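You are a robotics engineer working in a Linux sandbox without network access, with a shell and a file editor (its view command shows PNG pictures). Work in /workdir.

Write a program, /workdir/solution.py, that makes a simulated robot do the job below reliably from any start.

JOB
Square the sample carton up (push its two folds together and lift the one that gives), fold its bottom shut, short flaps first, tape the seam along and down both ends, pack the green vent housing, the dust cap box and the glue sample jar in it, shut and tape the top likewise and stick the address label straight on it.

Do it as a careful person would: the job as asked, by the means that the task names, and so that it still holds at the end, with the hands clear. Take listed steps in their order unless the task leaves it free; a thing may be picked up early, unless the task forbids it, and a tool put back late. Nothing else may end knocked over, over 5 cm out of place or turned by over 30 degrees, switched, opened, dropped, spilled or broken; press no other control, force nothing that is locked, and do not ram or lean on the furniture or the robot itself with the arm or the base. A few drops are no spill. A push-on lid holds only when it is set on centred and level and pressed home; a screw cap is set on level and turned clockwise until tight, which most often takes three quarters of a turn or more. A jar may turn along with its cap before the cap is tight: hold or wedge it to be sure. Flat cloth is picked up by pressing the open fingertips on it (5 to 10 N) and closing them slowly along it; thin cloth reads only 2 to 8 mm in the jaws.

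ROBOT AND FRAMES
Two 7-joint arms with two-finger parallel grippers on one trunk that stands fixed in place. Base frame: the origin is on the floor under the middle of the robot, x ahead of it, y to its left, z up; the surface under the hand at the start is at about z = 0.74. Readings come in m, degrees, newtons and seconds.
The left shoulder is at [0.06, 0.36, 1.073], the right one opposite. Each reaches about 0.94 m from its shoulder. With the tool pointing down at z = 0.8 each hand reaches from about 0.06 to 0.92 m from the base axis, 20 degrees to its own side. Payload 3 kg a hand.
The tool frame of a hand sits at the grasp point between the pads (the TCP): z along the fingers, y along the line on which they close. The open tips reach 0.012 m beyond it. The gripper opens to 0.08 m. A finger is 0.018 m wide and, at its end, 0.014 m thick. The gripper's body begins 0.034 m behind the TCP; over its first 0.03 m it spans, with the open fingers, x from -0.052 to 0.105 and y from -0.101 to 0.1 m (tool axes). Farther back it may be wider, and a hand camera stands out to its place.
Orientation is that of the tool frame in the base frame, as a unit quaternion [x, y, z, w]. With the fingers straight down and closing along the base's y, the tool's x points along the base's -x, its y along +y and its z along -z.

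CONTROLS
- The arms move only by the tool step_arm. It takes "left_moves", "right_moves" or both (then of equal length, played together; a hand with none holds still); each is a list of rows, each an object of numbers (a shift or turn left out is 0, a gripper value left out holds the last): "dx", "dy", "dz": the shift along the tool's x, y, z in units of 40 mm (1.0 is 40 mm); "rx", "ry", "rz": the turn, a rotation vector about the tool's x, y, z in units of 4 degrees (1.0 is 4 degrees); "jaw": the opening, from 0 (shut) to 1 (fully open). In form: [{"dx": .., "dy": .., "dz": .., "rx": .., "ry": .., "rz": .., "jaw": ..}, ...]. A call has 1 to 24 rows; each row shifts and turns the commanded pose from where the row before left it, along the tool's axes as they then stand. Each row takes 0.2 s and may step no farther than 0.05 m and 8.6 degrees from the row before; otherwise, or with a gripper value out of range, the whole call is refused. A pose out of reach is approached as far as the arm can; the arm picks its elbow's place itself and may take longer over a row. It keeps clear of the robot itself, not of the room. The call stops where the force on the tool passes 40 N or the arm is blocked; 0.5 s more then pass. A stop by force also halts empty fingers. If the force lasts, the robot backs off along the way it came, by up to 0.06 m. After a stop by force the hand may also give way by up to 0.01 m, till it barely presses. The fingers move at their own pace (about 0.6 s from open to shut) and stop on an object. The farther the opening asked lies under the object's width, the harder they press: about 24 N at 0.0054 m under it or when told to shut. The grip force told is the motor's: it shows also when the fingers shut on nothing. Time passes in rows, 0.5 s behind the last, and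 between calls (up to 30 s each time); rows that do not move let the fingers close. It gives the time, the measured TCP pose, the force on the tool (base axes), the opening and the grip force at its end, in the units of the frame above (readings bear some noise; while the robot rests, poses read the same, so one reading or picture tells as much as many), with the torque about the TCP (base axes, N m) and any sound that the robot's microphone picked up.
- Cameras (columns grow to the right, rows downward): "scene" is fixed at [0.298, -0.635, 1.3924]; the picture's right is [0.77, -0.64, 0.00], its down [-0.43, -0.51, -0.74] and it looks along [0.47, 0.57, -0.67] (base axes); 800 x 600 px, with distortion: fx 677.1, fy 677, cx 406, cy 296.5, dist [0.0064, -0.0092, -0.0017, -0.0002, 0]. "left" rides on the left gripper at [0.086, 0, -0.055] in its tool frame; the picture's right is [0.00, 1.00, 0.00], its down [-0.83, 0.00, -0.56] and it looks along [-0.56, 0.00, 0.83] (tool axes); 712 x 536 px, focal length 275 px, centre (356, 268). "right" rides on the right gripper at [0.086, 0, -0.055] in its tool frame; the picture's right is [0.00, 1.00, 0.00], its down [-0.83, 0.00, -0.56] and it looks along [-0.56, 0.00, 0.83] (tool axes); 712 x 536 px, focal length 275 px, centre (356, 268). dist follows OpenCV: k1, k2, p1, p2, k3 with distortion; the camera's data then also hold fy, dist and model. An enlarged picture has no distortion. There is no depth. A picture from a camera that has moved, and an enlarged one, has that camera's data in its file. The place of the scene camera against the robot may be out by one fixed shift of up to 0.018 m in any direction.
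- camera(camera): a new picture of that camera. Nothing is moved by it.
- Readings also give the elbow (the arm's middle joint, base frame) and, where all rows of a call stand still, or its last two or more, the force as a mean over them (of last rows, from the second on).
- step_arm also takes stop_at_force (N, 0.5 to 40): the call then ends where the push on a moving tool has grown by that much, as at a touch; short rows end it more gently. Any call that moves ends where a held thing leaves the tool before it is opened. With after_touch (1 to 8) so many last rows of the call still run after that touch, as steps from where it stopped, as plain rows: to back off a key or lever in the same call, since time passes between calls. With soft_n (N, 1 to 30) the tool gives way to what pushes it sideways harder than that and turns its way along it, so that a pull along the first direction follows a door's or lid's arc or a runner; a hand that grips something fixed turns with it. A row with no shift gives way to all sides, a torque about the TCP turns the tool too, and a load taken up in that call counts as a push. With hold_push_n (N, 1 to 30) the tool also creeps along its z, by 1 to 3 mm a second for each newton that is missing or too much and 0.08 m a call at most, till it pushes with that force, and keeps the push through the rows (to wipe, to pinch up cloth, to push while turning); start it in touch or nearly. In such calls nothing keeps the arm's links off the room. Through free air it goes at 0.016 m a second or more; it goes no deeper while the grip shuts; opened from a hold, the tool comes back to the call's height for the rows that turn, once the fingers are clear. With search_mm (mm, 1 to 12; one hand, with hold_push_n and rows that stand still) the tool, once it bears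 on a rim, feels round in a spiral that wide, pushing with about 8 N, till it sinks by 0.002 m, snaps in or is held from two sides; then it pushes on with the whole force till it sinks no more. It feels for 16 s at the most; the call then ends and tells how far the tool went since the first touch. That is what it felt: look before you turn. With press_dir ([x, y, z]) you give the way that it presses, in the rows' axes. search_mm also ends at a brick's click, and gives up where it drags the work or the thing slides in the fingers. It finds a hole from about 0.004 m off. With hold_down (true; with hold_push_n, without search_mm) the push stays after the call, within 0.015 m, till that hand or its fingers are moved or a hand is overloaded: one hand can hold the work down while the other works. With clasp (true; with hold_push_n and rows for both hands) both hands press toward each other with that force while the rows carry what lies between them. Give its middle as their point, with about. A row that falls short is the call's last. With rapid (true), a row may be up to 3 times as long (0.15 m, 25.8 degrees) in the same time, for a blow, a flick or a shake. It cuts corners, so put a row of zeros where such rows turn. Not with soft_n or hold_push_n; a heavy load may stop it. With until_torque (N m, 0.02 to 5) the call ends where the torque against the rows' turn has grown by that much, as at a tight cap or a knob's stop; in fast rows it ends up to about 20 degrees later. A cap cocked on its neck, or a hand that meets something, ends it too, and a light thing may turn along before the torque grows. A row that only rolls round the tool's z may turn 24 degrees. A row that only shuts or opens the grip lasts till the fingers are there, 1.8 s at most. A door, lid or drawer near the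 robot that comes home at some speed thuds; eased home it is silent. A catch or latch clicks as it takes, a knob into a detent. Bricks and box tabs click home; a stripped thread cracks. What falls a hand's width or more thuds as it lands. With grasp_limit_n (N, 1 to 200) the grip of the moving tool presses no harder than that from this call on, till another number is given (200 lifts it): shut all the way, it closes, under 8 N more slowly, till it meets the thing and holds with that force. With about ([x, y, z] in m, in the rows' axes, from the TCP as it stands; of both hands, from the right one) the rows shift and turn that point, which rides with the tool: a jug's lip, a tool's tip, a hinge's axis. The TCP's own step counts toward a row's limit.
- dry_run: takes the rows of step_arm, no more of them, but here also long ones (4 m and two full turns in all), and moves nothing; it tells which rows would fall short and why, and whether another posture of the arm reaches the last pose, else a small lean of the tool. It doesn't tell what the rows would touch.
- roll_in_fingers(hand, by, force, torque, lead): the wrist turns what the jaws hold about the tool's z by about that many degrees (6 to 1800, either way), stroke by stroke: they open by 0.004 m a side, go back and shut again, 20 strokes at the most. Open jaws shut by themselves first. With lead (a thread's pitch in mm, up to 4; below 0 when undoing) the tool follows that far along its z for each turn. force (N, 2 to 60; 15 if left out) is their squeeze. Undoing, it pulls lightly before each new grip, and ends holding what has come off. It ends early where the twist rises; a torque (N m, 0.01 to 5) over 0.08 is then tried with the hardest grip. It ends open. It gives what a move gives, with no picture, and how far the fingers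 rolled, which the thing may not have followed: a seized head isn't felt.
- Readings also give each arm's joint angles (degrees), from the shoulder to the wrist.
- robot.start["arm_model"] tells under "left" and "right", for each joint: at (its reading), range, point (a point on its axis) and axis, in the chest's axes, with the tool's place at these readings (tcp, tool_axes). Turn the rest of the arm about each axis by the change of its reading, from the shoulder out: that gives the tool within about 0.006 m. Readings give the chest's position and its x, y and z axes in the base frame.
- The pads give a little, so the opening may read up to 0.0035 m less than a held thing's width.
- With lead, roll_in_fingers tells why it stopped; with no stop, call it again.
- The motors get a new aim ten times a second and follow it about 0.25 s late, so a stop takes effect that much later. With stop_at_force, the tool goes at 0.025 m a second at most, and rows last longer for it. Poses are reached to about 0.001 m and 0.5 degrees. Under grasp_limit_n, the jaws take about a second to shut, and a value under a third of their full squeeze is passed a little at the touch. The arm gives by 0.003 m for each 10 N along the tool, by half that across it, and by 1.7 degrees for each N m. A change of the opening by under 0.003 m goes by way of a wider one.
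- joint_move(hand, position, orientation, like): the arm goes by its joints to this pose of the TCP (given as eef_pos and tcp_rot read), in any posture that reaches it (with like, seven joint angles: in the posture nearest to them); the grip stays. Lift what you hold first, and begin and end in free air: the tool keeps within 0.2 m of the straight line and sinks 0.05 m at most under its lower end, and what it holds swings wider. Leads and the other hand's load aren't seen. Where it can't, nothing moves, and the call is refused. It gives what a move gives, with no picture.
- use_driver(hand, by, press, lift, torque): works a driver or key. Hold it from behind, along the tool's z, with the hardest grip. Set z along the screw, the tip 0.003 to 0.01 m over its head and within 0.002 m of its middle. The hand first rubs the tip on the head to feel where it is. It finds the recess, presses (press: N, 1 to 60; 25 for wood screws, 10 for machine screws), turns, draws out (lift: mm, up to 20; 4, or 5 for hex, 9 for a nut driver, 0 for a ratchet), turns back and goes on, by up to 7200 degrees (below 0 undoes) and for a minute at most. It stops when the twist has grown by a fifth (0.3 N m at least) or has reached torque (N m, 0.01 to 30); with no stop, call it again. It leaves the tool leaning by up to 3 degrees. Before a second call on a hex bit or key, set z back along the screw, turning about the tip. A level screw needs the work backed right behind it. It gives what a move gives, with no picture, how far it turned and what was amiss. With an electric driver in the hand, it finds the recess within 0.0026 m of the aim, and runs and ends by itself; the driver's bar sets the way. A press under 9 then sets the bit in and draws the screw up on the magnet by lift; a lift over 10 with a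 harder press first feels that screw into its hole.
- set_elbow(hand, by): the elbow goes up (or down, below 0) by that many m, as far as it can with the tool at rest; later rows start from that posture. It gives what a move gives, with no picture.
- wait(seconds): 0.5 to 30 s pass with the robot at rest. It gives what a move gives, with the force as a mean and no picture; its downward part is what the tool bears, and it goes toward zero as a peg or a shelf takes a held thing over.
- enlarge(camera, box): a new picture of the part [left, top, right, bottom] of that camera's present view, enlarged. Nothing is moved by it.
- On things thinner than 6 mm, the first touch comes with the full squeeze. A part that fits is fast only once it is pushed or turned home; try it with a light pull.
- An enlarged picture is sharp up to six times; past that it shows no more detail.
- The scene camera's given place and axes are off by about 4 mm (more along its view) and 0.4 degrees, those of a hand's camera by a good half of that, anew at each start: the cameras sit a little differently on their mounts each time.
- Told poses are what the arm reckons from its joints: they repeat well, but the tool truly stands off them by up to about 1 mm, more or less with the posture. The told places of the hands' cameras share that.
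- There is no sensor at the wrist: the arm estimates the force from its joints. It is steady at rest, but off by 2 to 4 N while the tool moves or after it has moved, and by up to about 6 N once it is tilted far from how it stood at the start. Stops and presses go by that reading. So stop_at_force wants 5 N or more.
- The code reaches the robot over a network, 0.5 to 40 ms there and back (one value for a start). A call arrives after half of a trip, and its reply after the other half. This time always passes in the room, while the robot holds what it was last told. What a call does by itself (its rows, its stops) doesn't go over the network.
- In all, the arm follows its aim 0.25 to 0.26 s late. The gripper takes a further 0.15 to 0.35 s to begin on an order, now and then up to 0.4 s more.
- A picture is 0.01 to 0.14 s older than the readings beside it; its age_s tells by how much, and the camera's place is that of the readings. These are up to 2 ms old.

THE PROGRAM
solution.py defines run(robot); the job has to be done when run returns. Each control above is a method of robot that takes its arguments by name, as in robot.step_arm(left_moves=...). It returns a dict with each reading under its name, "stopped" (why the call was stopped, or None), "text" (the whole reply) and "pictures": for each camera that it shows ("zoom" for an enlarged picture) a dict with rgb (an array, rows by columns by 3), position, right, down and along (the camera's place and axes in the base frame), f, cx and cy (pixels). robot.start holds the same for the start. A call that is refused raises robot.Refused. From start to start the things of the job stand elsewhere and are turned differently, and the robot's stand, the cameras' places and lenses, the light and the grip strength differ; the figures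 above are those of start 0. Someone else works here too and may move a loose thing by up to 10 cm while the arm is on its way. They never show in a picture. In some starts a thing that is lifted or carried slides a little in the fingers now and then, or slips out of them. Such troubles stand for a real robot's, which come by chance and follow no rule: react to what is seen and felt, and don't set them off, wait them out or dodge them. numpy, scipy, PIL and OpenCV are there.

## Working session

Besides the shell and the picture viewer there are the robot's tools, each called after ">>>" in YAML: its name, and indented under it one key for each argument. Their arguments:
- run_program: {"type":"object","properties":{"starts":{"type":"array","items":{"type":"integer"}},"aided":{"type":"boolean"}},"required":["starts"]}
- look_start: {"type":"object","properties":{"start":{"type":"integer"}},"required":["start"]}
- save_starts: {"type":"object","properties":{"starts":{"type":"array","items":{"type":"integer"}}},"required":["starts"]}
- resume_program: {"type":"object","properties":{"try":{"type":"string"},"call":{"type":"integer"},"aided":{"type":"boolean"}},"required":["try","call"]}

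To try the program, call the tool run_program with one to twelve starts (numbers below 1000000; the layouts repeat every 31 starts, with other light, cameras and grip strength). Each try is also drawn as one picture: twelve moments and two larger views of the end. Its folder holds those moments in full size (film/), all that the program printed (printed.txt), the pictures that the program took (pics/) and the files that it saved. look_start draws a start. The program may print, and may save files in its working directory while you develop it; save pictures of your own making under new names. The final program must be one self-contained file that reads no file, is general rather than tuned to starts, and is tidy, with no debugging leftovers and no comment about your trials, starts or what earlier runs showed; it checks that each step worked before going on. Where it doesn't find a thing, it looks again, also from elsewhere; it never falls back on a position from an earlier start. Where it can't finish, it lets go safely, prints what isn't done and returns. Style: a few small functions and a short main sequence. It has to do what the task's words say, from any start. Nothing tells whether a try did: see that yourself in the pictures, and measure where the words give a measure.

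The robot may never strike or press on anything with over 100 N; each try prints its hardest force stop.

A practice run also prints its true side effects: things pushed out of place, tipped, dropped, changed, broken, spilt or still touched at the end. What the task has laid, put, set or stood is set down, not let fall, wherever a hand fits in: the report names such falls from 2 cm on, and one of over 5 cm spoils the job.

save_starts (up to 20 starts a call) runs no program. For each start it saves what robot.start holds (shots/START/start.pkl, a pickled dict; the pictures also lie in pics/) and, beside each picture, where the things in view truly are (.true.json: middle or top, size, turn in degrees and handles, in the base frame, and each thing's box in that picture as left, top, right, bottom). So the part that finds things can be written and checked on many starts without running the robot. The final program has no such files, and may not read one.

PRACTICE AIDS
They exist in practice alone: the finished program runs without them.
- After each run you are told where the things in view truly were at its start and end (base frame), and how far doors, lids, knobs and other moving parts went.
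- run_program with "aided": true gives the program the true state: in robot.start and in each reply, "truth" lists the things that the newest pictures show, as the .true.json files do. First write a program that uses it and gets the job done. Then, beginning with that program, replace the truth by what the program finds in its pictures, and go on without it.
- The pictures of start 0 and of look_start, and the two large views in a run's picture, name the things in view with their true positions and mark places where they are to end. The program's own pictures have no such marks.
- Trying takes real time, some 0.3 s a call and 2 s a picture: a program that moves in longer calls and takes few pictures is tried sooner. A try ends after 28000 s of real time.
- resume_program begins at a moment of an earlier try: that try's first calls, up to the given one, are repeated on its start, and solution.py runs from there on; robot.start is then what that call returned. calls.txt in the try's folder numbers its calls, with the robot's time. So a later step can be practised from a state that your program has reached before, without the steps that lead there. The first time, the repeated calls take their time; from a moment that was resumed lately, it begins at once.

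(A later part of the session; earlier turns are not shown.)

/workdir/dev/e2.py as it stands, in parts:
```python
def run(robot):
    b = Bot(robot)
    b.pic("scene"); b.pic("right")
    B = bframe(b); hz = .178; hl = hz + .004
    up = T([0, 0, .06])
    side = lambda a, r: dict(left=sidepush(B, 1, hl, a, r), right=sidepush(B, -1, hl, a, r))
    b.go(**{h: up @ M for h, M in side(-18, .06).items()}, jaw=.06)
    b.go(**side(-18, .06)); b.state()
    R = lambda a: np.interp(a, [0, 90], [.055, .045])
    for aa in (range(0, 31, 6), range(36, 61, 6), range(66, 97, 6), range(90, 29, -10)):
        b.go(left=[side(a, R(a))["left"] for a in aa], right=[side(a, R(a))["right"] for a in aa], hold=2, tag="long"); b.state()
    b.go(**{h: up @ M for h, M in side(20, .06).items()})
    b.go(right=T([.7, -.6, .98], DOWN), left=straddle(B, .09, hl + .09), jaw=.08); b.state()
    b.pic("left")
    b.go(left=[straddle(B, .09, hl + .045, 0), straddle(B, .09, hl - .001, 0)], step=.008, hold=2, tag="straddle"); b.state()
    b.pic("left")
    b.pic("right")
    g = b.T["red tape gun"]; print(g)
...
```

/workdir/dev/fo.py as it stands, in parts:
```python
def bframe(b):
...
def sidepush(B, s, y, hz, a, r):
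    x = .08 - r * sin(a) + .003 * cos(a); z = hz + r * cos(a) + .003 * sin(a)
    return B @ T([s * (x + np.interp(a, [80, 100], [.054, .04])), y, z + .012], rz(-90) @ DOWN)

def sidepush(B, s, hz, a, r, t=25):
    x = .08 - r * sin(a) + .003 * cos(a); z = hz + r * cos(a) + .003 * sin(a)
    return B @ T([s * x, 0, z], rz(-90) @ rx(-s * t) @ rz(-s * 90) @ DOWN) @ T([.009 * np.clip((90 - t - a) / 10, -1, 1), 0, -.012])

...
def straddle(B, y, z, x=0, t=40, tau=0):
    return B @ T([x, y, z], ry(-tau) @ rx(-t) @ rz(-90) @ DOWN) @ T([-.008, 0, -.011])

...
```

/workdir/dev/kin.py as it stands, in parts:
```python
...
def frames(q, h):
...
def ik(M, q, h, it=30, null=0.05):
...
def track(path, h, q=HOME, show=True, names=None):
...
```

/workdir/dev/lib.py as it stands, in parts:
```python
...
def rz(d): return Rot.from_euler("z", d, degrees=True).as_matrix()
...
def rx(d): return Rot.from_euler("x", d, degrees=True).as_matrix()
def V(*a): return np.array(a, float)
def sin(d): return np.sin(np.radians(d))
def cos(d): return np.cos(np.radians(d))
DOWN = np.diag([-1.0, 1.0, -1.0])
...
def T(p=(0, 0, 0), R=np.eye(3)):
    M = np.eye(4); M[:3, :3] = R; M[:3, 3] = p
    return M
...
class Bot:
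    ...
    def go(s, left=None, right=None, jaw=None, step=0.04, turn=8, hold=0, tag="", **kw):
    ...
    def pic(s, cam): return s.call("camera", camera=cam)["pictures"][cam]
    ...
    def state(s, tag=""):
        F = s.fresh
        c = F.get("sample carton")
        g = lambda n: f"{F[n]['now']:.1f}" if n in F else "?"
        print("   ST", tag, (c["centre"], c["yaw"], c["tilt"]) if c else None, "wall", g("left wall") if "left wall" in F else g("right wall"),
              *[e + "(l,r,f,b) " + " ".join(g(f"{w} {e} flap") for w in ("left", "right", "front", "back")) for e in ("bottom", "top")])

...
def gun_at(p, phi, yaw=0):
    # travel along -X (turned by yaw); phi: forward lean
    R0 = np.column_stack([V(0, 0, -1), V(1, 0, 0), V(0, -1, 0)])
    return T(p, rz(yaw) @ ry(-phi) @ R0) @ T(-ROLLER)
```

```bash
cd /workdir && cat >> dev/fo.py <<'EOF'

def flap_push(B, side, hz, a, r, tilt):
    # side: direction (deg, in B) of the wall's outward normal; inner fingertip on the flap bent by a
    half = .12 if side % 180 else .08
    y = half - r * sin(a) + .003 * cos(a); z = hz + r * cos(a) + .003 * sin(a)
    return B @ T(R=rz(side - 90)) @ T([0, y, z], rx(-tilt) @ DOWN) @ T([0, np.interp(a + tilt, [80, 110], [.054, .04]), -.012])
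FLIP = T(R=rz(180))
EOF
python3 - <<'EOF'
s=open('/workdir/dev/e2.py').read()
s=s.replace('''side = lambda a, r: dict(left=sidepush(B, 1, hl, a, r), right=sidepush(B, -1, hl, a, r))
    b.go(**{h: up @ M for h, M in side(-18, .06).items()}, jaw=.06)''','''tl = lambda a: np.interp(a, [0, 60], [5, 22])
    side = lambda a, r: dict(left=flap_push(B, 0, hl, a, r, tl(a)), right=flap_push(B, 180, hl, a, r, tl(a)) @ FLIP)
    b.go(left=T([.6, .05, 1.04], rz(20) @ DOWN), right=T([.75, -.36, 1.04], rz(20) @ DOWN))
    b.go(**{h: up @ M for h, M in side(-18, .06).items()}, jaw=.08)''').replace("[.055, .045]","[.05, .038]").replace("range(66, 97, 6), range(90, 29, -10)","range(66, 91, 6), range(80, 29, -10)")
open('/workdir/dev/e2.py','w').write(s)
EOF
cat > dev/mock.py <<'EOF'
# kinematic stand-in for the robot, for offline checks of reach
exec(open('/workdir/dev/off.py').read())
class Mock:
    class Refused(Exception): pass
    def __init__(s, poses, truth=(), q=None):
        s.q = {}; s.cmd = {}; s.truth = list(truth); s.t = 0; s.o = dict(left=.08, right=.08)
        for h, path in poses.items():
            s.q[h] = track(path, h, show=False)[0] if q is None else ik(path[-1], np.radians(q[h]), h)[0]; s.cmd[h] = path[-1]
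        s.start = s.read("")
    def read(s, text):
        r = dict(text=text, stopped=None, clock=s.t, truth=s.truth, pictures=dict(left=None, right=None, scene=None, zoom=None))
        for h in s.q:
            M = frames(s.q[h], h)[-1]
            r.update({h + "_eef_pos": M[:3, 3], h + "_tcp_rot": Rot.from_matrix(M[:3, :3]).as_quat(), h + "_force": [0, 0, 0], h + "_moment": [0, 0, 0], h + "_opening": s.o[h], h + "_gripper_force": 0, h + "_joint angles": np.degrees(s.q[h])})
        return r
    def step_arm(s, left_moves=None, right_moves=None, **kw):
        text = ""
        for h, rows in (("left", left_moves), ("right", right_moves)):
            worst = 0; marg = 999
            for row in rows or []:
                g = lambda k: row.get(k, 0)
                s.cmd[h] = s.cmd[h] @ T(V(g("dx"), g("dy"), g("dz")) * .04, Rot.from_rotvec(V(g("rx"), g("ry"), g("rz")) * 4, degrees=True).as_matrix())
                s.q[h], w, m = track([s.cmd[h]], h, s.q[h], False); worst = max(worst, w); marg = min(marg, m)
                if "jaw" in row: s.o[h] = row["jaw"] * .08
            if worst > .003 or marg < 8: text += f" !!{h} err {worst*1000:.0f} marg {marg:.0f}"
        s.t += .5 + .2 * len(left_moves or right_moves)
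        return s.read(text)
    def camera(s, **kw): return s.read("")
    enlarge = wait = camera
EOF
cat > /tmp/t.py <<'EOF'
exec(open('/workdir/dev/mock.py').read()); exec(open('/workdir/dev/fo.py').read()); exec(open('/workdir/dev/e2.py').read())
B=T([.68,-.16,.74],rz(68.6)); bframe=lambda b:B; Bot.state=lambda s:0
run(Mock(dict(left=[B@T([0,.145,.29],DOWN)],right=[B@T([0,-.145,.29],DOWN)]),[dict(name="red tape gun",centre=[.8,-.62,.769],yaw=10)]))
EOF
python3 /tmp/t.py | tr -s ' ' | sed -E 's/ e\[[^]]*\]//; s/F\[0 0 0\]//'
```

```text
#3 2s l [ 600 50 1040] a0.0  o0.08 q[ 43 15 -14 104 4 61 47] 
#3 2s r [ 750 -360 1040] a0.0  o0.08 q[ -1 27 2 86 -1 67 -20] 
#4 4s l [ 737 -15 1045] a0.0  o0.08 q[30 49 -5 49 9 82 4] 
#4 4s r [ 623 -305 1045] a0.0  o0.08 q[ 4 3 0 119 5 56 23] 
#5 5s l [737 -15 985] a0.0  o0.08 q[31 49 -5 58 9 73 3] 
#5 5s r [ 623 -305 985] a0.0  o0.08 q[ 4 8 0 123 6 48 22] 
#6 7s long l [722 -53 962] a0.0  o0.08 q[29 50 0 59 14 69 3] 
#6 7s long r [ 638 -267 962] a0.0  o0.08 q[ 4 11 3 123 18 41 16] 
#7 9s long l [716 -68 937] a0.0  o0.08 q[26 52 5 62 20 65 -1] 
#7 9s long r [ 644 -252 937] a0.0  o0.08 q[ 2 15 6 124 32 35 4] 
#8 10s long l [710 -82 921] a0.0  o0.08 q[27 53 5 61 20 64 0] 
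#8 10s long r [ 650 -238 921] a0.0  o0.08 q[ 4 17 6 123 33 33 4] 
#9 13s long l [722 -53 962] a0.0  o0.08 q[28 50 2 59 13 69 3] 
#9 13s long r [ 638 -267 962] a0.0  o0.08 q[ 7 11 0 123 18 41 15] 
#10 13s l [ 723 -51 1041] a0.0  o0.08 q[29 50 0 49 10 81 6] 
#10 13s r [ 637 -269 1041] a0.0  o0.08 q[ 8 5 -1 118 12 52 21] 
#11 16s l [ 595 -127 1026] a0.0  o0.08 q[ 64 23 -24 110 -27 13 47] 
#11 16s r [ 700 -600 980] a0.0  o0.08 q[-12 29 -11 92 6 60 -24] 
#13 19s straddle l [ 595 -127 935] a0.0  o0.08 q[ 70 34 -31 112 -18 2 45] 
{'name': 'red tape gun', 'centre': [0.8, -0.62, 0.769], 'yaw': 10}
#16 21s r [ 764 -644 829] a0.0  o0.06 q[-17 56 -7 69 7 56 -35] 
#17 22s r [ 764 -644 769] a0.0  o0.06 q[-18 62 -6 66 7 52 -35] 
#18 23s grip r [ 764 -644 769] a0.0  o0.0 q[-18 62 -6 66 7 52 -35] 
#19 24s r [ 764 -644 869] a0.0  o0.0 q[-18 52 -6 69 6 59 -35] 
#20 26s r [ 680 -520 1000] a0.0  o0.0 q[ -7 20 -9 103 3 58 -17] 
#21 30s r [ 764 -365 1070] a0.0  o0.0 q[-24 32 9 96 89 83 52] 
#22 30s r [ 827 -325 1050] a0.0  o0.0 q[-20 43 11 82 89 78 55] 
#23 33s r [ 859 -230 1050] a0.0  o0.0 q[-15 48 19 75 88 67 56] 
```

```bash
cd /workdir && ./mk dev/fo.py dev/e2.py
```

```text
(no output)
```

>>> resume_program:
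  try: "030_start17"
  call: 84
  aided: true

```text
start 17: the program ran to its end; ended at 179 s after 26 calls; force stops 0; side effects: lab carton back bottom is still touched; lab carton front bottom is still touched; lab gun is still touched; picture: runs/032_start17/film.png
truly, at the start (base frame, m): sample carton middle [0.687, -0.195, 0.742], turned -98.0 degrees; green vent housing middle [0.57, 0.078, 0.755], turned -88.0 degrees; sample carton inside top [0.643, -0.189, 0.823], turned -98.0 degrees; dust cap box middle [0.677, 0.145, 0.758], turned -1.0 degrees; glue sample jar middle [0.888, -0.111, 0.762], turned -27.0 degrees; address label middle [0.89, 0.084, 0.815], turned -110.0 degrees; sample carton back bottom flap middle [0.574, -0.341, 0.751], turned to 0.0 degrees (shut 90.0, open 0.0); sample carton right bottom flap middle [0.573, -0.381, 0.745], turned to -0.0 degrees (shut 90.0, open 0.0); sample carton back wall middle [0.665, -0.353, 0.751], turned to 178.0 degrees (shut 90.0, open 0.0); sample carton right wall middle [0.659, -0.393, 0.745], turned to 2.0 degrees (shut 90.0, open 0.0); sample carton front bottom flap middle [0.597, -0.182, 0.742], turned to 0.0 degrees (shut 90.0, open 0.0); sample carton left bottom flap middle [0.606, -0.143, 0.748], turned to 0.0 degrees (shut 90.0, open 0.0); sample carton back top flap middle [0.755, -0.366, 0.751], turned to 0.0 degrees (shut 90.0, open 0.0); sample carton right top flap middle [0.746, -0.405, 0.745], turned to -0.0 degrees (shut 90.0, open 0.0); sample carton left wall middle [0.693, -0.155, 0.748], turned to 2.0 degrees (shut 90.0, open 0.0); sample carton front top flap middle [0.778, -0.208, 0.742], turned to 0.0 degrees (shut 90.0, open 0.0)
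truly, at the end (base frame, m): sample carton middle [0.648, -0.237, 0.871], turned -21.0 degrees; green vent housing middle [0.57, 0.078, 0.755], turned -88.0 degrees; sample carton inside top [0.678, -0.161, 0.916], turned -21.0 degrees; dust cap box middle [0.677, 0.145, 0.758], turned -1.0 degrees; address label middle [0.89, 0.084, 0.815], turned -110.0 degrees; sample carton left bottom flap middle [0.603, -0.133, 0.915], turned to 94.0 degrees (shut 90.0, open 0.0); red tape gun middle [0.874, -0.236, 1.01], turned -26.0 degrees; sample carton left wall middle [0.566, -0.117, 0.871], turned to 88.9 degrees (shut 90.0, open 0.0); sample carton front bottom flap middle [0.663, -0.199, 0.926], turned to 84.5 degrees (shut 90.0, open 0.0); sample carton back bottom flap middle [0.695, -0.123, 0.926], turned to 84.1 degrees (shut 90.0, open 0.0); sample carton back wall middle [0.71, -0.086, 0.871], turned to 91.1 degrees (shut 90.0, open 0.0); sample carton left top flap middle [0.566, -0.117, 0.784], turned to -0.0 degrees (shut 90.0, open 0.0); sample carton right bottom flap middle [0.755, -0.19, 0.913], turned to 96.6 degrees (shut 90.0, open 0.0); sample carton right wall middle [0.793, -0.205, 0.871], turned to 88.9 degrees (shut 90.0, open 0.0); sample carton front top flap middle [0.648, -0.237, 0.78], turned to 0.8 degrees (shut 90.0, open 0.0); sample carton right top flap middle [0.793, -0.205, 0.784], turned to -0.0 degrees (shut 90.0, open 0.0)
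truly, parts that move: sample carton back bottom flap turns from 90 (shut) to 0 (open) degrees: 0 at the start, 0 to 84.1 on the way, 84.1 at the end; sample carton right bottom flap turns from 90 (shut) to 0 (open) degrees: -0 at the start, -0 to 96.7 on the way, 96.6 at the end; sample carton back wall turns from 90 (shut) to 0 (open) degrees: 178 at the start, 90.8 to 178 on the way, 91.1 at the end; sample carton right wall turns from 90 (shut) to 0 (open) degrees: 2 at the start, 2 to 89.2 on the way, 88.9 at the end; sample carton front bottom flap turns from 90 (shut) to 0 (open) degrees: 0 at the start, 0 to 84.5 on the way, 84.5 at the end; sample carton left bottom flap turns from 90 (shut) to 0 (open) degrees: 0 at the start, 0 to 94.1 on the way, 94 at the end; sample carton back top flap turns from 90 (shut) to 0 (open) degrees: 0 at the start, 0 to 1.1 on the way, 0.3 at the end; sample carton right top flap turns from 90 (shut) to 0 (open) degrees: -0 at the start, -0 to -0 on the way, -0 at the end
```

```bash
cd /workdir && ./pr 190 | sed -E 's/top\(.*//; s/ q\[[^]]*\]//' | tail -42; ./mo 3 520 -3
```

```text
runs/032_start17
 B [ 0.6795 -0.1605 0.871 ] 68.6
#3 146s l [ 599 51 1042] e[-1 1 2] a0.3 F[-1 -2 0] o0.0801
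#3 146s r [ 750 -361 1041] e[ 0 -1 1] a0.2 F[ 1 0 -2] o0.0795
#4 148s l [ 736 -14 1048] e[0 1 3] a0.4 F[0 0 0] o0.0801
#4 148s r [ 622 -306 1047] e[-1 0 2] a0.3 F[-1 -1 -3] o0.0795
#5 148s l [736 -14 988] e[0 1 2] a0.6 F[-2 0 -2] o0.0801
#5 148s r [ 622 -306 987] e[0 0 2] a0.2 F[-2 1 0] o0.0795
 ST ([0.648, -0.236, 0.871], -21.0, 90) wall 89.2 bottom(l,r,f,b) 94.1 96.7 0.0 0.0 
#6 150s long l [723 -50 969] e[2 4 6] a0.5 F[-2 6 9] o0.0795
#6 150s long r [ 637 -269 967] e[-1 -2 5] a1.0 F[-6 -3 5] o0.0792
 ST ([0.649, -0.237, 0.871], -21.0, 90) wall 89.0 bottom(l,r,f,b) 94.1 96.7 24.4 22.4 
#7 152s long l [716 -68 945] e[0 0 8] a1.0 F[-1 0 10] o0.0801
#7 152s long r [ 644 -252 943] e[1 1 6] a0.9 F[-1 1 10] o0.0801
 ST ([0.649, -0.237, 0.871], -21.0, 90) wall 89.0 bottom(l,r,f,b) 94.1 96.7 52.4 49.8 
#8 154s long l [712 -78 927] e[2 4 6] a0.6 F[1 9 9] o0.0795
#8 154s long r [ 649 -241 926] e[ 0 -3 5] a0.6 F[-4 -7 7] o0.0792
 ST ([0.649, -0.236, 0.871], -21.0, 90) wall 89.1 bottom(l,r,f,b) 94.1 96.7 80.6 77.3 
#9 156s long l [721 -53 964] e[0 1 2] a0.3 F[-1 -1 -1] o0.0801
#9 156s long r [ 637 -267 964] e[0 0 1] a0.3 F[ 0 2 -3] o0.0795
 ST ([0.648, -0.237, 0.871], -21.0, 90) wall 88.9 bottom(l,r,f,b) 94.1 96.7 40.0 38.2 
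#10 157s l [ 722 -51 1042] e[0 0 1] a0.5 F[ 0 1 -2] o0.0801
#10 157s r [ 636 -270 1042] e[-1 0 1] a0.3 F[ 1 -1 -3] o0.0795
#11 160s l [ 596 -127 1026] e[1 1 1] a0.5 F[2 0 2] o0.0801
#11 160s r [ 699 -600 982] e[-1 0 2] a0.3 F[ 0 -1 -2] o0.0795
 ST ([0.648, -0.237, 0.871], -21.0, 90) wall 88.9 bottom(l,r,f,b) 94.1 96.7 40.0 38.2 
#13 164s straddle l [ 596 -127 945] e[ 1 0 10] a0.6 F[-1 1 19] o0.0792
 ST ([0.648, -0.238, 0.871], -21.0, 90) wall 88.9 bottom(l,r,f,b) 94.0 96.7 80.9 80.4 
{name: red tape gun, centre: [0.769, -0.662, 0.769], size: [0.307, 0.125, 0.058], yaw: -16.0, tilt: 0, foot_top_z: [0.74, 0.798], handles: [[0.675, -0.652, 0.769]]}
#16 166s r [ 725 -668 831] e[-1 -1 2] a0.1 F[-1 1 -1] o0.0596
#17 167s r [ 725 -668 772] e[-1 -1 2] a0.1 F[-1 0 -1] o0.0596
#18 169s grip r [ 724 -668 771] e[-1 -1 2] a0.2 F[ 0 -1 0] o0.0218
#19 170s r [ 725 -668 871] e[-1 -1 2] a0.5 F[ 0 0 -6] o0.0218
#20 172s r [ 679 -521 1001] e[-1 -1 1] a0.5 F[-2 2 -5] o0.0218
#21 176s r [ 762 -366 1071] e[-1 -1 0] a0.3 F[-2 -2 -3] o0.0218
#22 177s r [ 825 -326 1051] e[-1 -1 0] a0.1 F[ 0 -1 -6] o0.0218
#23 179s r [ 858 -230 1052] e[-1 0 1] a0.1 F[-3 -1 -4] o0.0218
 ST ([0.648, -0.237, 0.871], -21.0, 90) wall 88.9 bottom(l,r,f,b) 94.0 96.6 84.5 84.1 
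 B [ 0.6795 -0.161 0.871 ] 68.8
```

View /workdir/v/m.jpg

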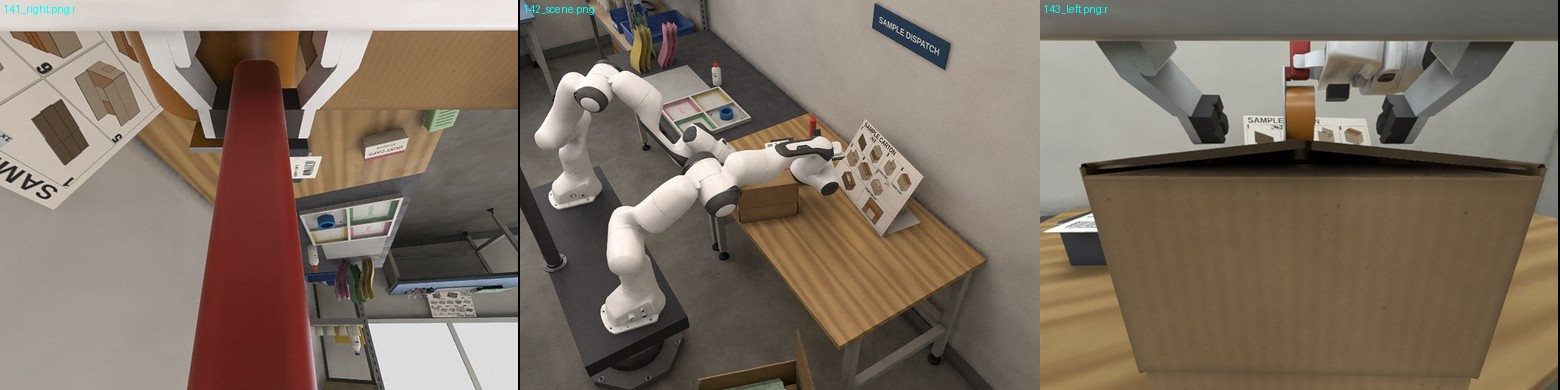

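```bash
cd /workdir; cat > dev/e2.py <<'EOF'

def run(robot):
    b = Bot(robot)
    b.pic("scene"); b.pic("left")
    B = bframe(b); hz = .178; hl = hz + .004
    print(b.r["left_eef_pos"], b.r["left_force"], b.r["left_moment"])
    yaw = np.degrees(np.arctan2(B[1, 0], B[0, 0])) - 90
    at = lambda y, z, phi, x=0: gun_at((B @ V(x, y, z, 1))[:3], phi, yaw) @ H
    def st():
        b.state(); print("   ", [v for k, v in b.fresh.items() if "tape" in k and "gun" not in k], b.r["right_moment"])
    b.go(left=straddle(B, .09, hl + .012, 0, t=30)); st()
    b.go(left=straddle(B, .09, hl - .006, 0, t=30), step=.008, hold=2, tag="straddle"); st()
    b.pic("left")
    b.go(right=at(-.14, .13, 0), step=.01, hold=2); st()
    b.go(right=at(-.128, .13, 0), step=.003, hold=4, tag="press"); st()
    b.go(right=at(-.128, .185, 0), step=.006, hold=1, tag="up"); st()
    b.go(right=[at(-.123 - .007 * cos(a), .185 + .009 * sin(a), 0) for a in range(15, 91, 15)], tag="edge"); st()
    b.go(right=at(-.06, .194, 0), step=.006, hold=1, tag="top"); st()
    b.pic("right"); b.pic("scene"); b.pic("left"); st()
EOF
./mk dev/fo.py dev/e2.py
```

```text
(no output)
```

>>> resume_program:
  try: "032_start17"
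  call: 110
  aided: true

```text
start 17: the program ran to its end; ended at 193 s after 13 calls; force stops 0; side effects: lab carton back bottom is still touched; lab carton front bottom is still touched; lab gun is still touched; picture: runs/033_start17/film.png
truly, at the start (base frame, m): sample carton middle [0.687, -0.195, 0.742], turned -98.0 degrees; green vent housing middle [0.57, 0.078, 0.755], turned -88.0 degrees; sample carton inside top [0.643, -0.189, 0.823], turned -98.0 degrees; dust cap box middle [0.677, 0.145, 0.758], turned -1.0 degrees; glue sample jar middle [0.888, -0.111, 0.762], turned -27.0 degrees; address label middle [0.89, 0.084, 0.815], turned -110.0 degrees; sample carton back bottom flap middle [0.574, -0.341, 0.751], turned to 0.0 degrees (shut 90.0, open 0.0); sample carton right bottom flap middle [0.573, -0.381, 0.745], turned to -0.0 degrees (shut 90.0, open 0.0); sample carton back wall middle [0.665, -0.353, 0.751], turned to 178.0 degrees (shut 90.0, open 0.0); sample carton right wall middle [0.659, -0.393, 0.745], turned to 2.0 degrees (shut 90.0, open 0.0); sample carton front bottom flap middle [0.597, -0.182, 0.742], turned to 0.0 degrees (shut 90.0, open 0.0); sample carton left bottom flap middle [0.606, -0.143, 0.748], turned to 0.0 degrees (shut 90.0, open 0.0); sample carton back top flap middle [0.755, -0.366, 0.751], turned to 0.0 degrees (shut 90.0, open 0.0); sample carton right top flap middle [0.746, -0.405, 0.745], turned to -0.0 degrees (shut 90.0, open 0.0); sample carton left wall middle [0.693, -0.155, 0.748], turned to 2.0 degrees (shut 90.0, open 0.0); sample carton front top flap middle [0.778, -0.208, 0.742], turned to 0.0 degrees (shut 90.0, open 0.0)
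truly, at the end (base frame, m): sample carton middle [0.648, -0.238, 0.871], turned -21.0 degrees; green vent housing middle [0.57, 0.078, 0.755], turned -88.0 degrees; sample carton inside top [0.677, -0.162, 0.916], turned -21.0 degrees; dust cap box middle [0.677, 0.145, 0.758], turned -1.0 degrees; address label middle [0.89, 0.084, 0.815], turned -110.0 degrees; sample carton left bottom flap middle [0.603, -0.134, 0.915], turned to 94.0 degrees (shut 90.0, open 0.0); red tape gun middle [0.783, -0.199, 1.076], turned 136.0 degrees; sample carton left wall middle [0.565, -0.118, 0.871], turned to 88.7 degrees (shut 90.0, open 0.0); sample carton front bottom flap middle [0.662, -0.2, 0.922], turned to 90.5 degrees (shut 90.0, open 0.0); sample carton back bottom flap middle [0.695, -0.125, 0.922], turned to 90.6 degrees (shut 90.0, open 0.0); sample carton back wall middle [0.71, -0.087, 0.871], turned to 91.3 degrees (shut 90.0, open 0.0); sample carton left top flap middle [0.565, -0.118, 0.784], turned to -0.0 degrees (shut 90.0, open 0.0); sample carton right bottom flap middle [0.755, -0.191, 0.913], turned to 96.6 degrees (shut 90.0, open 0.0); sample carton front top flap middle [0.648, -0.237, 0.78], turned to 1.7 degrees (shut 90.0, open 0.0); sample carton right wall middle [0.793, -0.206, 0.871], turned to 88.7 degrees (shut 90.0, open 0.0); sample carton right top flap middle [0.792, -0.206, 0.784], turned to -0.0 degrees (shut 90.0, open 0.0)
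truly, parts that move: sample carton back bottom flap turns from 90 (shut) to 0 (open) degrees: 0 at the start, 0 to 90.6 on the way, 90.6 at the end; sample carton right bottom flap turns from 90 (shut) to 0 (open) degrees: -0 at the start, -0 to 96.7 on the way, 96.6 at the end; sample carton back wall turns from 90 (shut) to 0 (open) degrees: 178 at the start, 90.8 to 178 on the way, 91.3 at the end; sample carton right wall turns from 90 (shut) to 0 (open) degrees: 2 at the start, 2 to 89.2 on the way, 88.7 at the end; sample carton front bottom flap turns from 90 (shut) to 0 (open) degrees: 0 at the start, 0 to 90.5 on the way, 90.5 at the end; sample carton left bottom flap turns from 90 (shut) to 0 (open) degrees: 0 at the start, 0 to 94.1 on the way, 94 at the end; sample carton back top flap turns from 90 (shut) to 0 (open) degrees: 0 at the start, -0.3 to 1.1 on the way, -0.3 at the end; sample carton right top flap turns from 90 (shut) to 0 (open) degrees: -0 at the start, -0 to -0 on the way, -0 at the end
```

```bash
cd /workdir && ./pr 250 | sed -E 's/top\(.*//; s/ q\[[^]]*\]//' | tail -42; ./mo 2 700 -4
```

```text
runs/033_start17
 B [ 0.6795 -0.161 0.871 ] 68.8
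[0.5957, -0.1267, 0.942] [-0.5, 1.2, 13.9] [0.07, -0.02, -0.12]
#3 180s l [ 598 -128 946] e[ 1 0 -2] a0.3 F[1 2 7] o0.0801
 ST ([0.648, -0.238, 0.872], -21.0, 90) wall 88.7 bottom(l,r,f,b) 94.0 96.6 79.8 79.7 
 [] [0.38, 0.13, -0.01]
#4 182s straddle l [ 597 -129 938] e[0 0 8] a0.2 F[-2 2 23] o0.079
 ST ([0.648, -0.238, 0.871], -21.0, 90) wall 88.7 bottom(l,r,f,b) 94.0 96.6 90.5 90.6 
 [] [0.25, 0.25, 0.35]
#6 183s r [ 840 -224 1050] e[0 0 0] a0.2 F[-1 -1 -7] o0.0218
 ST ([0.648, -0.238, 0.871], -21.0, 90) wall 88.7 bottom(l,r,f,b) 94.0 96.6 90.5 90.6 
 [] [0.32, 0.17, 0.36]
#7 186s press r [ 830 -221 1050] e[ 1 -2 0] a1.7 F[ 6 -1 -6] o0.0218
 ST ([0.648, -0.238, 0.871], -21.0, 90) wall 88.7 bottom(l,r,f,b) 94.0 96.6 90.5 90.6 
 [] [0.1, -0.9, 0.33]
#8 188s up r [ 830 -220 1106] e[ 1 -1 0] a1.7 F[ 6 -4 -6] o0.0218 heard: rip, rip
 ST ([0.648, -0.238, 0.871], -21.0, 90) wall 88.7 bottom(l,r,f,b) 94.0 96.6 90.5 90.6 
 [] [0.14, -0.76, 0.3]
#9 190s edge r [ 825 -218 1115] e[1 0 0] a0.8 F[ 1 -3 -4] o0.0218 heard: rip
 ST ([0.648, -0.238, 0.871], -21.0, 90) wall 88.7 bottom(l,r,f,b) 94.0 96.6 90.5 90.6 
 [] [0.37, -0.28, 0.01]
#10 193s top r [ 766 -194 1118] e[0 1 4] a0.1 F[ 1 -1 4] o0.0218 heard: rip
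 ST ([0.648, -0.238, 0.871], -21.0, 90) wall 88.7 bottom(l,r,f,b) 94.0 96.6 90.5 90.6 
 [] [0.38, 0.25, 0.38]
 ST ([0.648, -0.238, 0.871], -21.0, 90) wall 88.7 bottom(l,r,f,b) 94.0 96.6 90.5 90.6 
 [] [0.38, 0.25, 0.38]
```

View /workdir/v/m.jpg

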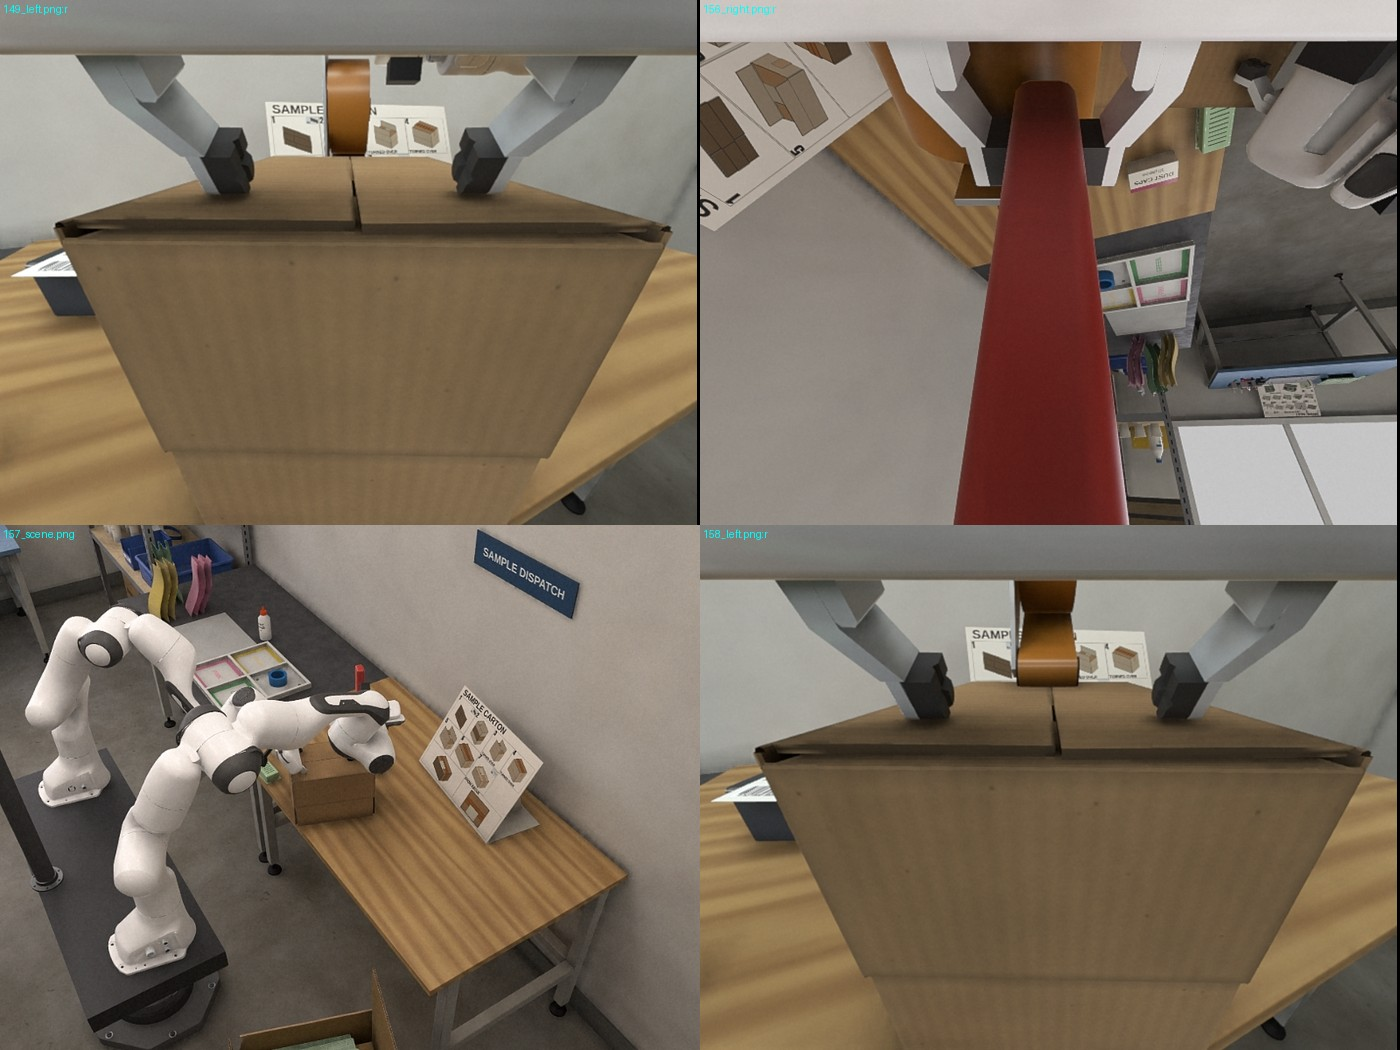

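```bash
cd /workdir; cat >> dev/fo.py <<'EOF'

def anchor(B, z, y=.04, x=.066, t=30):
    return B @ T([x, y, z], rz(-90) @ rx(-t) @ rz(-90) @ DOWN) @ T([-.008, 0, -.011])
EOF
cat > dev/e2.py <<'EOF'

def run(robot):
    b = Bot(robot)
    b.pic("scene"); b.pic("left")
    B = bframe(b); hz = .178; hl = hz + .004
    yaw = np.degrees(np.arctan2(B[1, 0], B[0, 0])) - 90
    at = lambda y, z, phi, x=0: gun_at((B @ V(x, y, z, 1))[:3], phi, yaw) @ H
    def st():
        b.state(); print("   ", [v for k, v in b.fresh.items() if "tape" in k and "gun" not in k], b.r["right_moment"])
    b.go(right=at(-.06, .194, 0))
    b.go(left=straddle(B, .09, hl + .03, 0, t=30), step=.01); st()
    b.go(left=[anchor(B, hl + .03, .07), anchor(B, hl + .015)])
    b.go(left=anchor(B, hl - .004), step=.006, hold=2, tag="anchor"); st()
    b.pic("left")
    b.go(right=at(.04, .194, 0), step=.008, tag="top"); st()
    b.go(right=[at(y, .194, np.interp(y, [.04, .123], [0, 40])) for y in np.linspace(.04, .123, 12)], tag="top"); st()
    b.pic("left")
    b.go(right=[at(.123 + .007 * sin(a), .185 + .009 * cos(a), 40 + a / 4.5) for a in range(15, 91, 15)], tag="edge"); st()
    b.go(right=at(.129, .13, 60), step=.006, hold=1, tag="down"); st()
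    b.pic("left")
    for phi in (50, 40, 34, 28, 20):
        b.go(right=at(.129 + max(0, .024 * cos(phi) - .0105 * sin(phi) - .0125), .13, phi), turn=3, hold=2, tag=f"cut{phi}"); print(b.r["right_moment"])
    b.pic("left")
    b.go(right=at(.17, .13, 20), step=.006, tag="away"); st()
    b.pic("scene"); b.pic("left")
EOF
cat > /tmp/t.py <<'EOF'
exec(open('/workdir/dev/mock.py').read()); exec(open('/workdir/dev/fo.py').read()); exec(open('/workdir/dev/e2.py').read())
B=T([.68,-.16,.74],rz(68.6)); bframe=lambda b:B; Bot.state=lambda s:0
run(Mock(dict(left=[straddle(B,.09,.18,0,30)],right=[T([.68, -.52, 1.0], DOWN),gun_at((B@V(0,-.06,.194,1))[:3],0,-21.4)@H])))
EOF
python3 /tmp/t.py | tr -s ' ' | sed -E 's/ e\[[^]]*\]//; s/F\[0 0 0\]//' | grep '#'; ./mk dev/fo.py dev/e2.py
```

```text
#3 1s r [ 766 -194 1114] a0.0  o0.08 q[-13 25 16 101 98 68 51] 
#4 2s l [ 598 -128 966] a0.0  o0.08 q[ 47 28 -5 106 -24 20 42] 
#5 5s l [666 -85 951] a0.0  o0.08 q[ -2 52 47 79 -7 55 -78] 
#6 7s anchor l [666 -85 932] a0.0  o0.08 q[ 0 52 43 79 -3 53 -81] 
#8 10s top r [ 673 -157 1115] a0.0  o0.08 q[-18 11 23 121 105 68 45] 
#9 13s top r [ 481 -82 1093] a0.0  o0.08 q[ -6 -16 25 154 125 70 -3] 
#11 14s edge r [ 429 -61 1043] a0.0  o0.08 q[ 2 -15 23 161 133 71 -32] 
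#12 17s down r [429 -62 988] a0.0  o0.08 q[ 8 -3 15 160 132 75 -43] 
#14 19s cut50 r [ 451 -70 1011] a0.0  o0.08 q[ 9 -5 12 158 129 73 -28] 
#15 21s cut40 r [ 475 -80 1029] a0.0  o0.08 q[ 10 -5 9 154 126 71 -15] 
#16 22s cut34 r [ 490 -85 1038] a0.0  o0.08 q[ 10 -5 7 152 124 71 -7] 
#17 23s cut28 r [ 504 -91 1045] a0.0  o0.08 q[ 10 -4 5 150 122 71 1] 
#18 25s cut20 r [ 525 -99 1051] a0.0  o0.08 q[ 10 -2 4 147 120 71 10] 
#20 27s away r [ 493 -87 1051] a0.0  o0.08 q[ 12 -7 5 152 123 70 9] 
```

>>> resume_program:
  try: "033_start17"
  call: 123
  aided: true

```text
start 17: the program ran to its end; ended at 201 s after 6 calls; force stops 1, the hardest at 41 N; side effects: lab carton back bottom is still touched; lab gun is still touched; picture: runs/034_start17/film.png
truly, at the start (base frame, m): sample carton middle [0.687, -0.195, 0.742], turned -98.0 degrees; green vent housing middle [0.57, 0.078, 0.755], turned -88.0 degrees; sample carton inside top [0.643, -0.189, 0.823], turned -98.0 degrees; dust cap box middle [0.677, 0.145, 0.758], turned -1.0 degrees; glue sample jar middle [0.888, -0.111, 0.762], turned -27.0 degrees; address label middle [0.89, 0.084, 0.815], turned -110.0 degrees; sample carton back bottom flap middle [0.574, -0.341, 0.751], turned to 0.0 degrees (shut 90.0, open 0.0); sample carton right bottom flap middle [0.573, -0.381, 0.745], turned to -0.0 degrees (shut 90.0, open 0.0); sample carton back wall middle [0.665, -0.353, 0.751], turned to 178.0 degrees (shut 90.0, open 0.0); sample carton right wall middle [0.659, -0.393, 0.745], turned to 2.0 degrees (shut 90.0, open 0.0); sample carton front bottom flap middle [0.597, -0.182, 0.742], turned to 0.0 degrees (shut 90.0, open 0.0); sample carton left bottom flap middle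 [0.606, -0.143, 0.748], turned to 0.0 degrees (shut 90.0, open 0.0); sample carton back top flap middle [0.755, -0.366, 0.751], turned to 0.0 degrees (shut 90.0, open 0.0); sample carton right top flap middle [0.746, -0.405, 0.745], turned to -0.0 degrees (shut 90.0, open 0.0); sample carton left wall middle [0.693, -0.155, 0.748], turned to 2.0 degrees (shut 90.0, open 0.0); sample carton front top flap middle [0.778, -0.208, 0.742], turned to 0.0 degrees (shut 90.0, open 0.0)
truly, at the end (base frame, m): sample carton middle [0.648, -0.238, 0.871], turned -21.0 degrees; green vent housing middle [0.57, 0.078, 0.755], turned -88.0 degrees; sample carton inside top [0.678, -0.162, 0.916], turned -21.0 degrees; dust cap box middle [0.677, 0.145, 0.758], turned -1.0 degrees; address label middle [0.89, 0.084, 0.815], turned -110.0 degrees; sample carton back bottom flap middle [0.696, -0.125, 0.922], turned to 90.6 degrees (shut 90.0, open 0.0); red tape gun middle [0.782, -0.199, 1.076], turned 158.0 degrees; sample carton left bottom flap middle [0.603, -0.134, 0.915], turned to 94.0 degrees (shut 90.0, open 0.0); sample carton back wall middle [0.711, -0.087, 0.871], turned to 91.3 degrees (shut 90.0, open 0.0); sample carton front bottom flap middle [0.663, -0.2, 0.922], turned to 90.5 degrees (shut 90.0, open 0.0); sample carton left wall middle [0.566, -0.118, 0.871], turned to 88.7 degrees (shut 90.0, open 0.0); sample carton right bottom flap middle [0.755, -0.191, 0.913], turned to 96.6 degrees (shut 90.0, open 0.0); sample carton left top flap middle [0.566, -0.118, 0.784], turned to -0.0 degrees (shut 90.0, open 0.0); sample carton right wall middle [0.793, -0.207, 0.871], turned to 88.7 degrees (shut 90.0, open 0.0); sample carton front top flap middle [0.648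, -0.237, 0.78], turned to 1.9 degrees (shut 90.0, open 0.0); sample carton right top flap middle [0.793, -0.207, 0.784], turned to -0.0 degrees (shut 90.0, open 0.0)
truly, parts that move: sample carton back bottom flap turns from 90 (shut) to 0 (open) degrees: 0 at the start, 0 to 90.6 on the way, 90.6 at the end; sample carton right bottom flap turns from 90 (shut) to 0 (open) degrees: -0 at the start, -0 to 96.6 on the way, 96.6 at the end; sample carton back wall turns from 90 (shut) to 0 (open) degrees: 178 at the start, 91.1 to 178 on the way, 91.3 at the end; sample carton right wall turns from 90 (shut) to 0 (open) degrees: 2 at the start, 2 to 88.9 on the way, 88.7 at the end; sample carton front bottom flap turns from 90 (shut) to 0 (open) degrees: 0 at the start, 0 to 90.5 on the way, 90.5 at the end; sample carton left bottom flap turns from 90 (shut) to 0 (open) degrees: 0 at the start, 0 to 94 on the way, 94 at the end; sample carton back top flap turns from 90 (shut) to 0 (open) degrees: 0 at the start, 0 to 0 on the way, 0 at the end; sample carton right top flap turns from 90 (shut) to 0 (open) degrees: -0 at the start, -0 to -0 on the way, -0 at the end
```

```bash
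cd /workdir && ./pr 250 | sed -E 's/top\(.*//; s/ q\[[^]]*\]//' | tail -42; ./mo 3 520 -6
```

```text
runs/034_start17
 B [ 0.679 -0.162 0.871] 68.9
#3 194s r [ 766 -195 1118] e[0 1 4] a0.2 F[ 2 0 10] o0.0218
#4 196s l [ 596 -130 952] e[ 0 0 -14] a0.6 F[-1 2 0] o0.0801
 ST ([0.648, -0.238, 0.871], -21.0, 90) wall 88.7 bottom(l,r,f,b) 94.0 96.6 90.5 90.6 
 [] [0.45, 0.32, 0.35]
#5 199s l [664 -87 938] e[ -1 0 -12] a0.3 F[-6 4 5] o0.0795 heard: rip
#6 201s anchor l [665 -88 938] e[0 0 7] a0.2 F[-1 1 4] o0.0801 stopped in row 6 (left hand): the force on the tool passed its limit at 41 N (the readings are from after the 
Traceback (most recent call last):
 File "solution.py", line 245, in run
 try: _run(robot)
 ~~~~^^^^^^^
 File "solution.py", line 229, in run
 b.go(left=anchor(B, hl - .004), step=.006, hold=2, tag="anchor"); st()
 ~~~~^^^^^^^^^^^^^^^^^^^^^^^^^^^^^^^^^^^^^^^^^^^^^^^^^^^^^^^^^^^^
 File "solution.py", line 77, in go
 if r["stopped"] and "as was asked" not in r["stopped"]: raise RuntimeError(r["stopped"])
 ^^^^^^^^^^^^^^^^^^^^^^^^^^^^^^^^
RuntimeError: stopped in row 6 (left hand): the force on the tool passed its limit at 41 N (the readings are from after the stop); the commanded pose is now the measured one
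```

View /workdir/v/m.jpg

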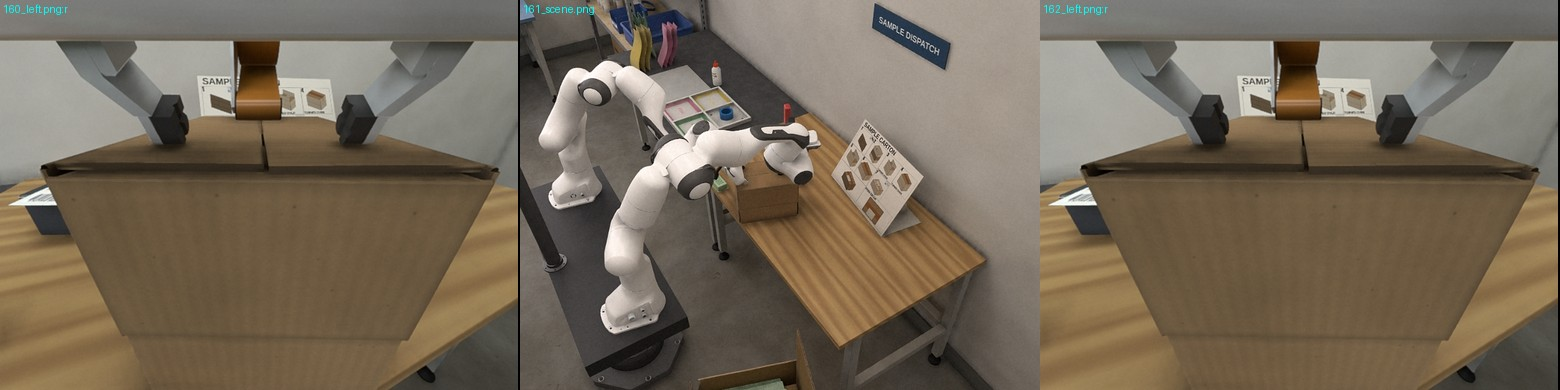

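```bash
cd /workdir && python3 - <<'EOF'
s=open('/workdir/dev/e2.py').read()
s=s.replace("    b.go(right=at(-.06, .194, 0))\n","    b.cmd['left'][2, 3] -= .0145; b.cmd['right'][2, 3] -= .004\n    b.go(right=at(-.06, .194, 0))\n")
open('/workdir/dev/e2.py','w').write(s)
EOF
./mk dev/fo.py dev/e2.py
```

```text
(no output)
```

>>> resume_program:
  try: "033_start17"
  call: 123
  aided: true

```text
start 17: the program ran to its end; ended at 215 s after 15 calls; force stops 1, the hardest at 43 N; side effects: lab carton back bottom is still touched; lab gun is still touched; picture: runs/035_start17/film.png
truly, at the start (base frame, m): sample carton middle [0.687, -0.195, 0.742], turned -98.0 degrees; green vent housing middle [0.57, 0.078, 0.755], turned -88.0 degrees; sample carton inside top [0.643, -0.189, 0.823], turned -98.0 degrees; dust cap box middle [0.677, 0.145, 0.758], turned -1.0 degrees; glue sample jar middle [0.888, -0.111, 0.762], turned -27.0 degrees; address label middle [0.89, 0.084, 0.815], turned -110.0 degrees; sample carton back bottom flap middle [0.574, -0.341, 0.751], turned to 0.0 degrees (shut 90.0, open 0.0); sample carton right bottom flap middle [0.573, -0.381, 0.745], turned to -0.0 degrees (shut 90.0, open 0.0); sample carton back wall middle [0.665, -0.353, 0.751], turned to 178.0 degrees (shut 90.0, open 0.0); sample carton right wall middle [0.659, -0.393, 0.745], turned to 2.0 degrees (shut 90.0, open 0.0); sample carton front bottom flap middle [0.597, -0.182, 0.742], turned to 0.0 degrees (shut 90.0, open 0.0); sample carton left bottom flap middle [0.606, -0.143, 0.748], turned to 0.0 degrees (shut 90.0, open 0.0); sample carton back top flap middle [0.755, -0.366, 0.751], turned to 0.0 degrees (shut 90.0, open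 0.0); sample carton right top flap middle [0.746, -0.405, 0.745], turned to -0.0 degrees (shut 90.0, open 0.0); sample carton left wall middle [0.693, -0.155, 0.748], turned to 2.0 degrees (shut 90.0, open 0.0); sample carton front top flap middle [0.778, -0.208, 0.742], turned to 0.0 degrees (shut 90.0, open 0.0)
truly, at the end (base frame, m): sample carton middle [0.712, -0.243, 0.871], turned -11.0 degrees; green vent housing middle [0.57, 0.078, 0.755], turned -88.0 degrees; sample carton inside top [0.727, -0.163, 0.916], turned -11.0 degrees; dust cap box middle [0.677, 0.145, 0.758], turned -1.0 degrees; address label middle [0.89, 0.084, 0.815], turned -110.0 degrees; red tape gun middle [0.505, -0.092, 1.024], turned -22.0 degrees; sample carton left bottom flap middle [0.649, -0.148, 0.915], turned to 95.0 degrees (shut 90.0, open 0.0); sample carton back bottom flap middle [0.738, -0.123, 0.922], turned to 90.6 degrees (shut 90.0, open 0.0); sample carton back wall middle [0.746, -0.083, 0.871], turned to 91.3 degrees (shut 90.0, open 0.0); sample carton left wall middle [0.609, -0.14, 0.871], turned to 88.7 degrees (shut 90.0, open 0.0); sample carton front bottom flap middle [0.72, -0.203, 0.922], turned to 90.5 degrees (shut 90.0, open 0.0); sample carton right bottom flap middle [0.809, -0.177, 0.914], turned to 96.6 degrees (shut 90.0, open 0.0); sample carton left top flap middle [0.609, -0.14, 0.784], turned to -0.0 degrees (shut 90.0, open 0.0); sample carton back top flap middle [0.746, -0.083, 0.78], turned to -0.0 degrees (shut 90.0, open 0.0); sample carton right wall middle [0.849, -0.185, 0.871], turned to 88.7 degrees (shut 90.0, open 0.0); sample carton front top flap middle [0.712, -0.243, 0.78], turned to 0.4 degrees (shut 90.0, open 0.0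)
truly, parts that move: sample carton back bottom flap turns from 90 (shut) to 0 (open) degrees: 0 at the start, 0 to 90.6 on the way, 90.6 at the end; sample carton right bottom flap turns from 90 (shut) to 0 (open) degrees: -0 at the start, -0 to 96.6 on the way, 96.6 at the end; sample carton back wall turns from 90 (shut) to 0 (open) degrees: 178 at the start, 91.3 to 178 on the way, 91.3 at the end; sample carton right wall turns from 90 (shut) to 0 (open) degrees: 2 at the start, 2 to 88.7 on the way, 88.7 at the end; sample carton front bottom flap turns from 90 (shut) to 0 (open) degrees: 0 at the start, 0 to 90.5 on the way, 90.5 at the end; sample carton left bottom flap turns from 90 (shut) to 0 (open) degrees: 0 at the start, 0 to 95.1 on the way, 95 at the end; sample carton back top flap turns from 90 (shut) to 0 (open) degrees: 0 at the start, -0.7 to 0.1 on the way, -0 at the end; sample carton right top flap turns from 90 (shut) to 0 (open) degrees: -0 at the start, -0 to -0 on the way, 0 at the end
```

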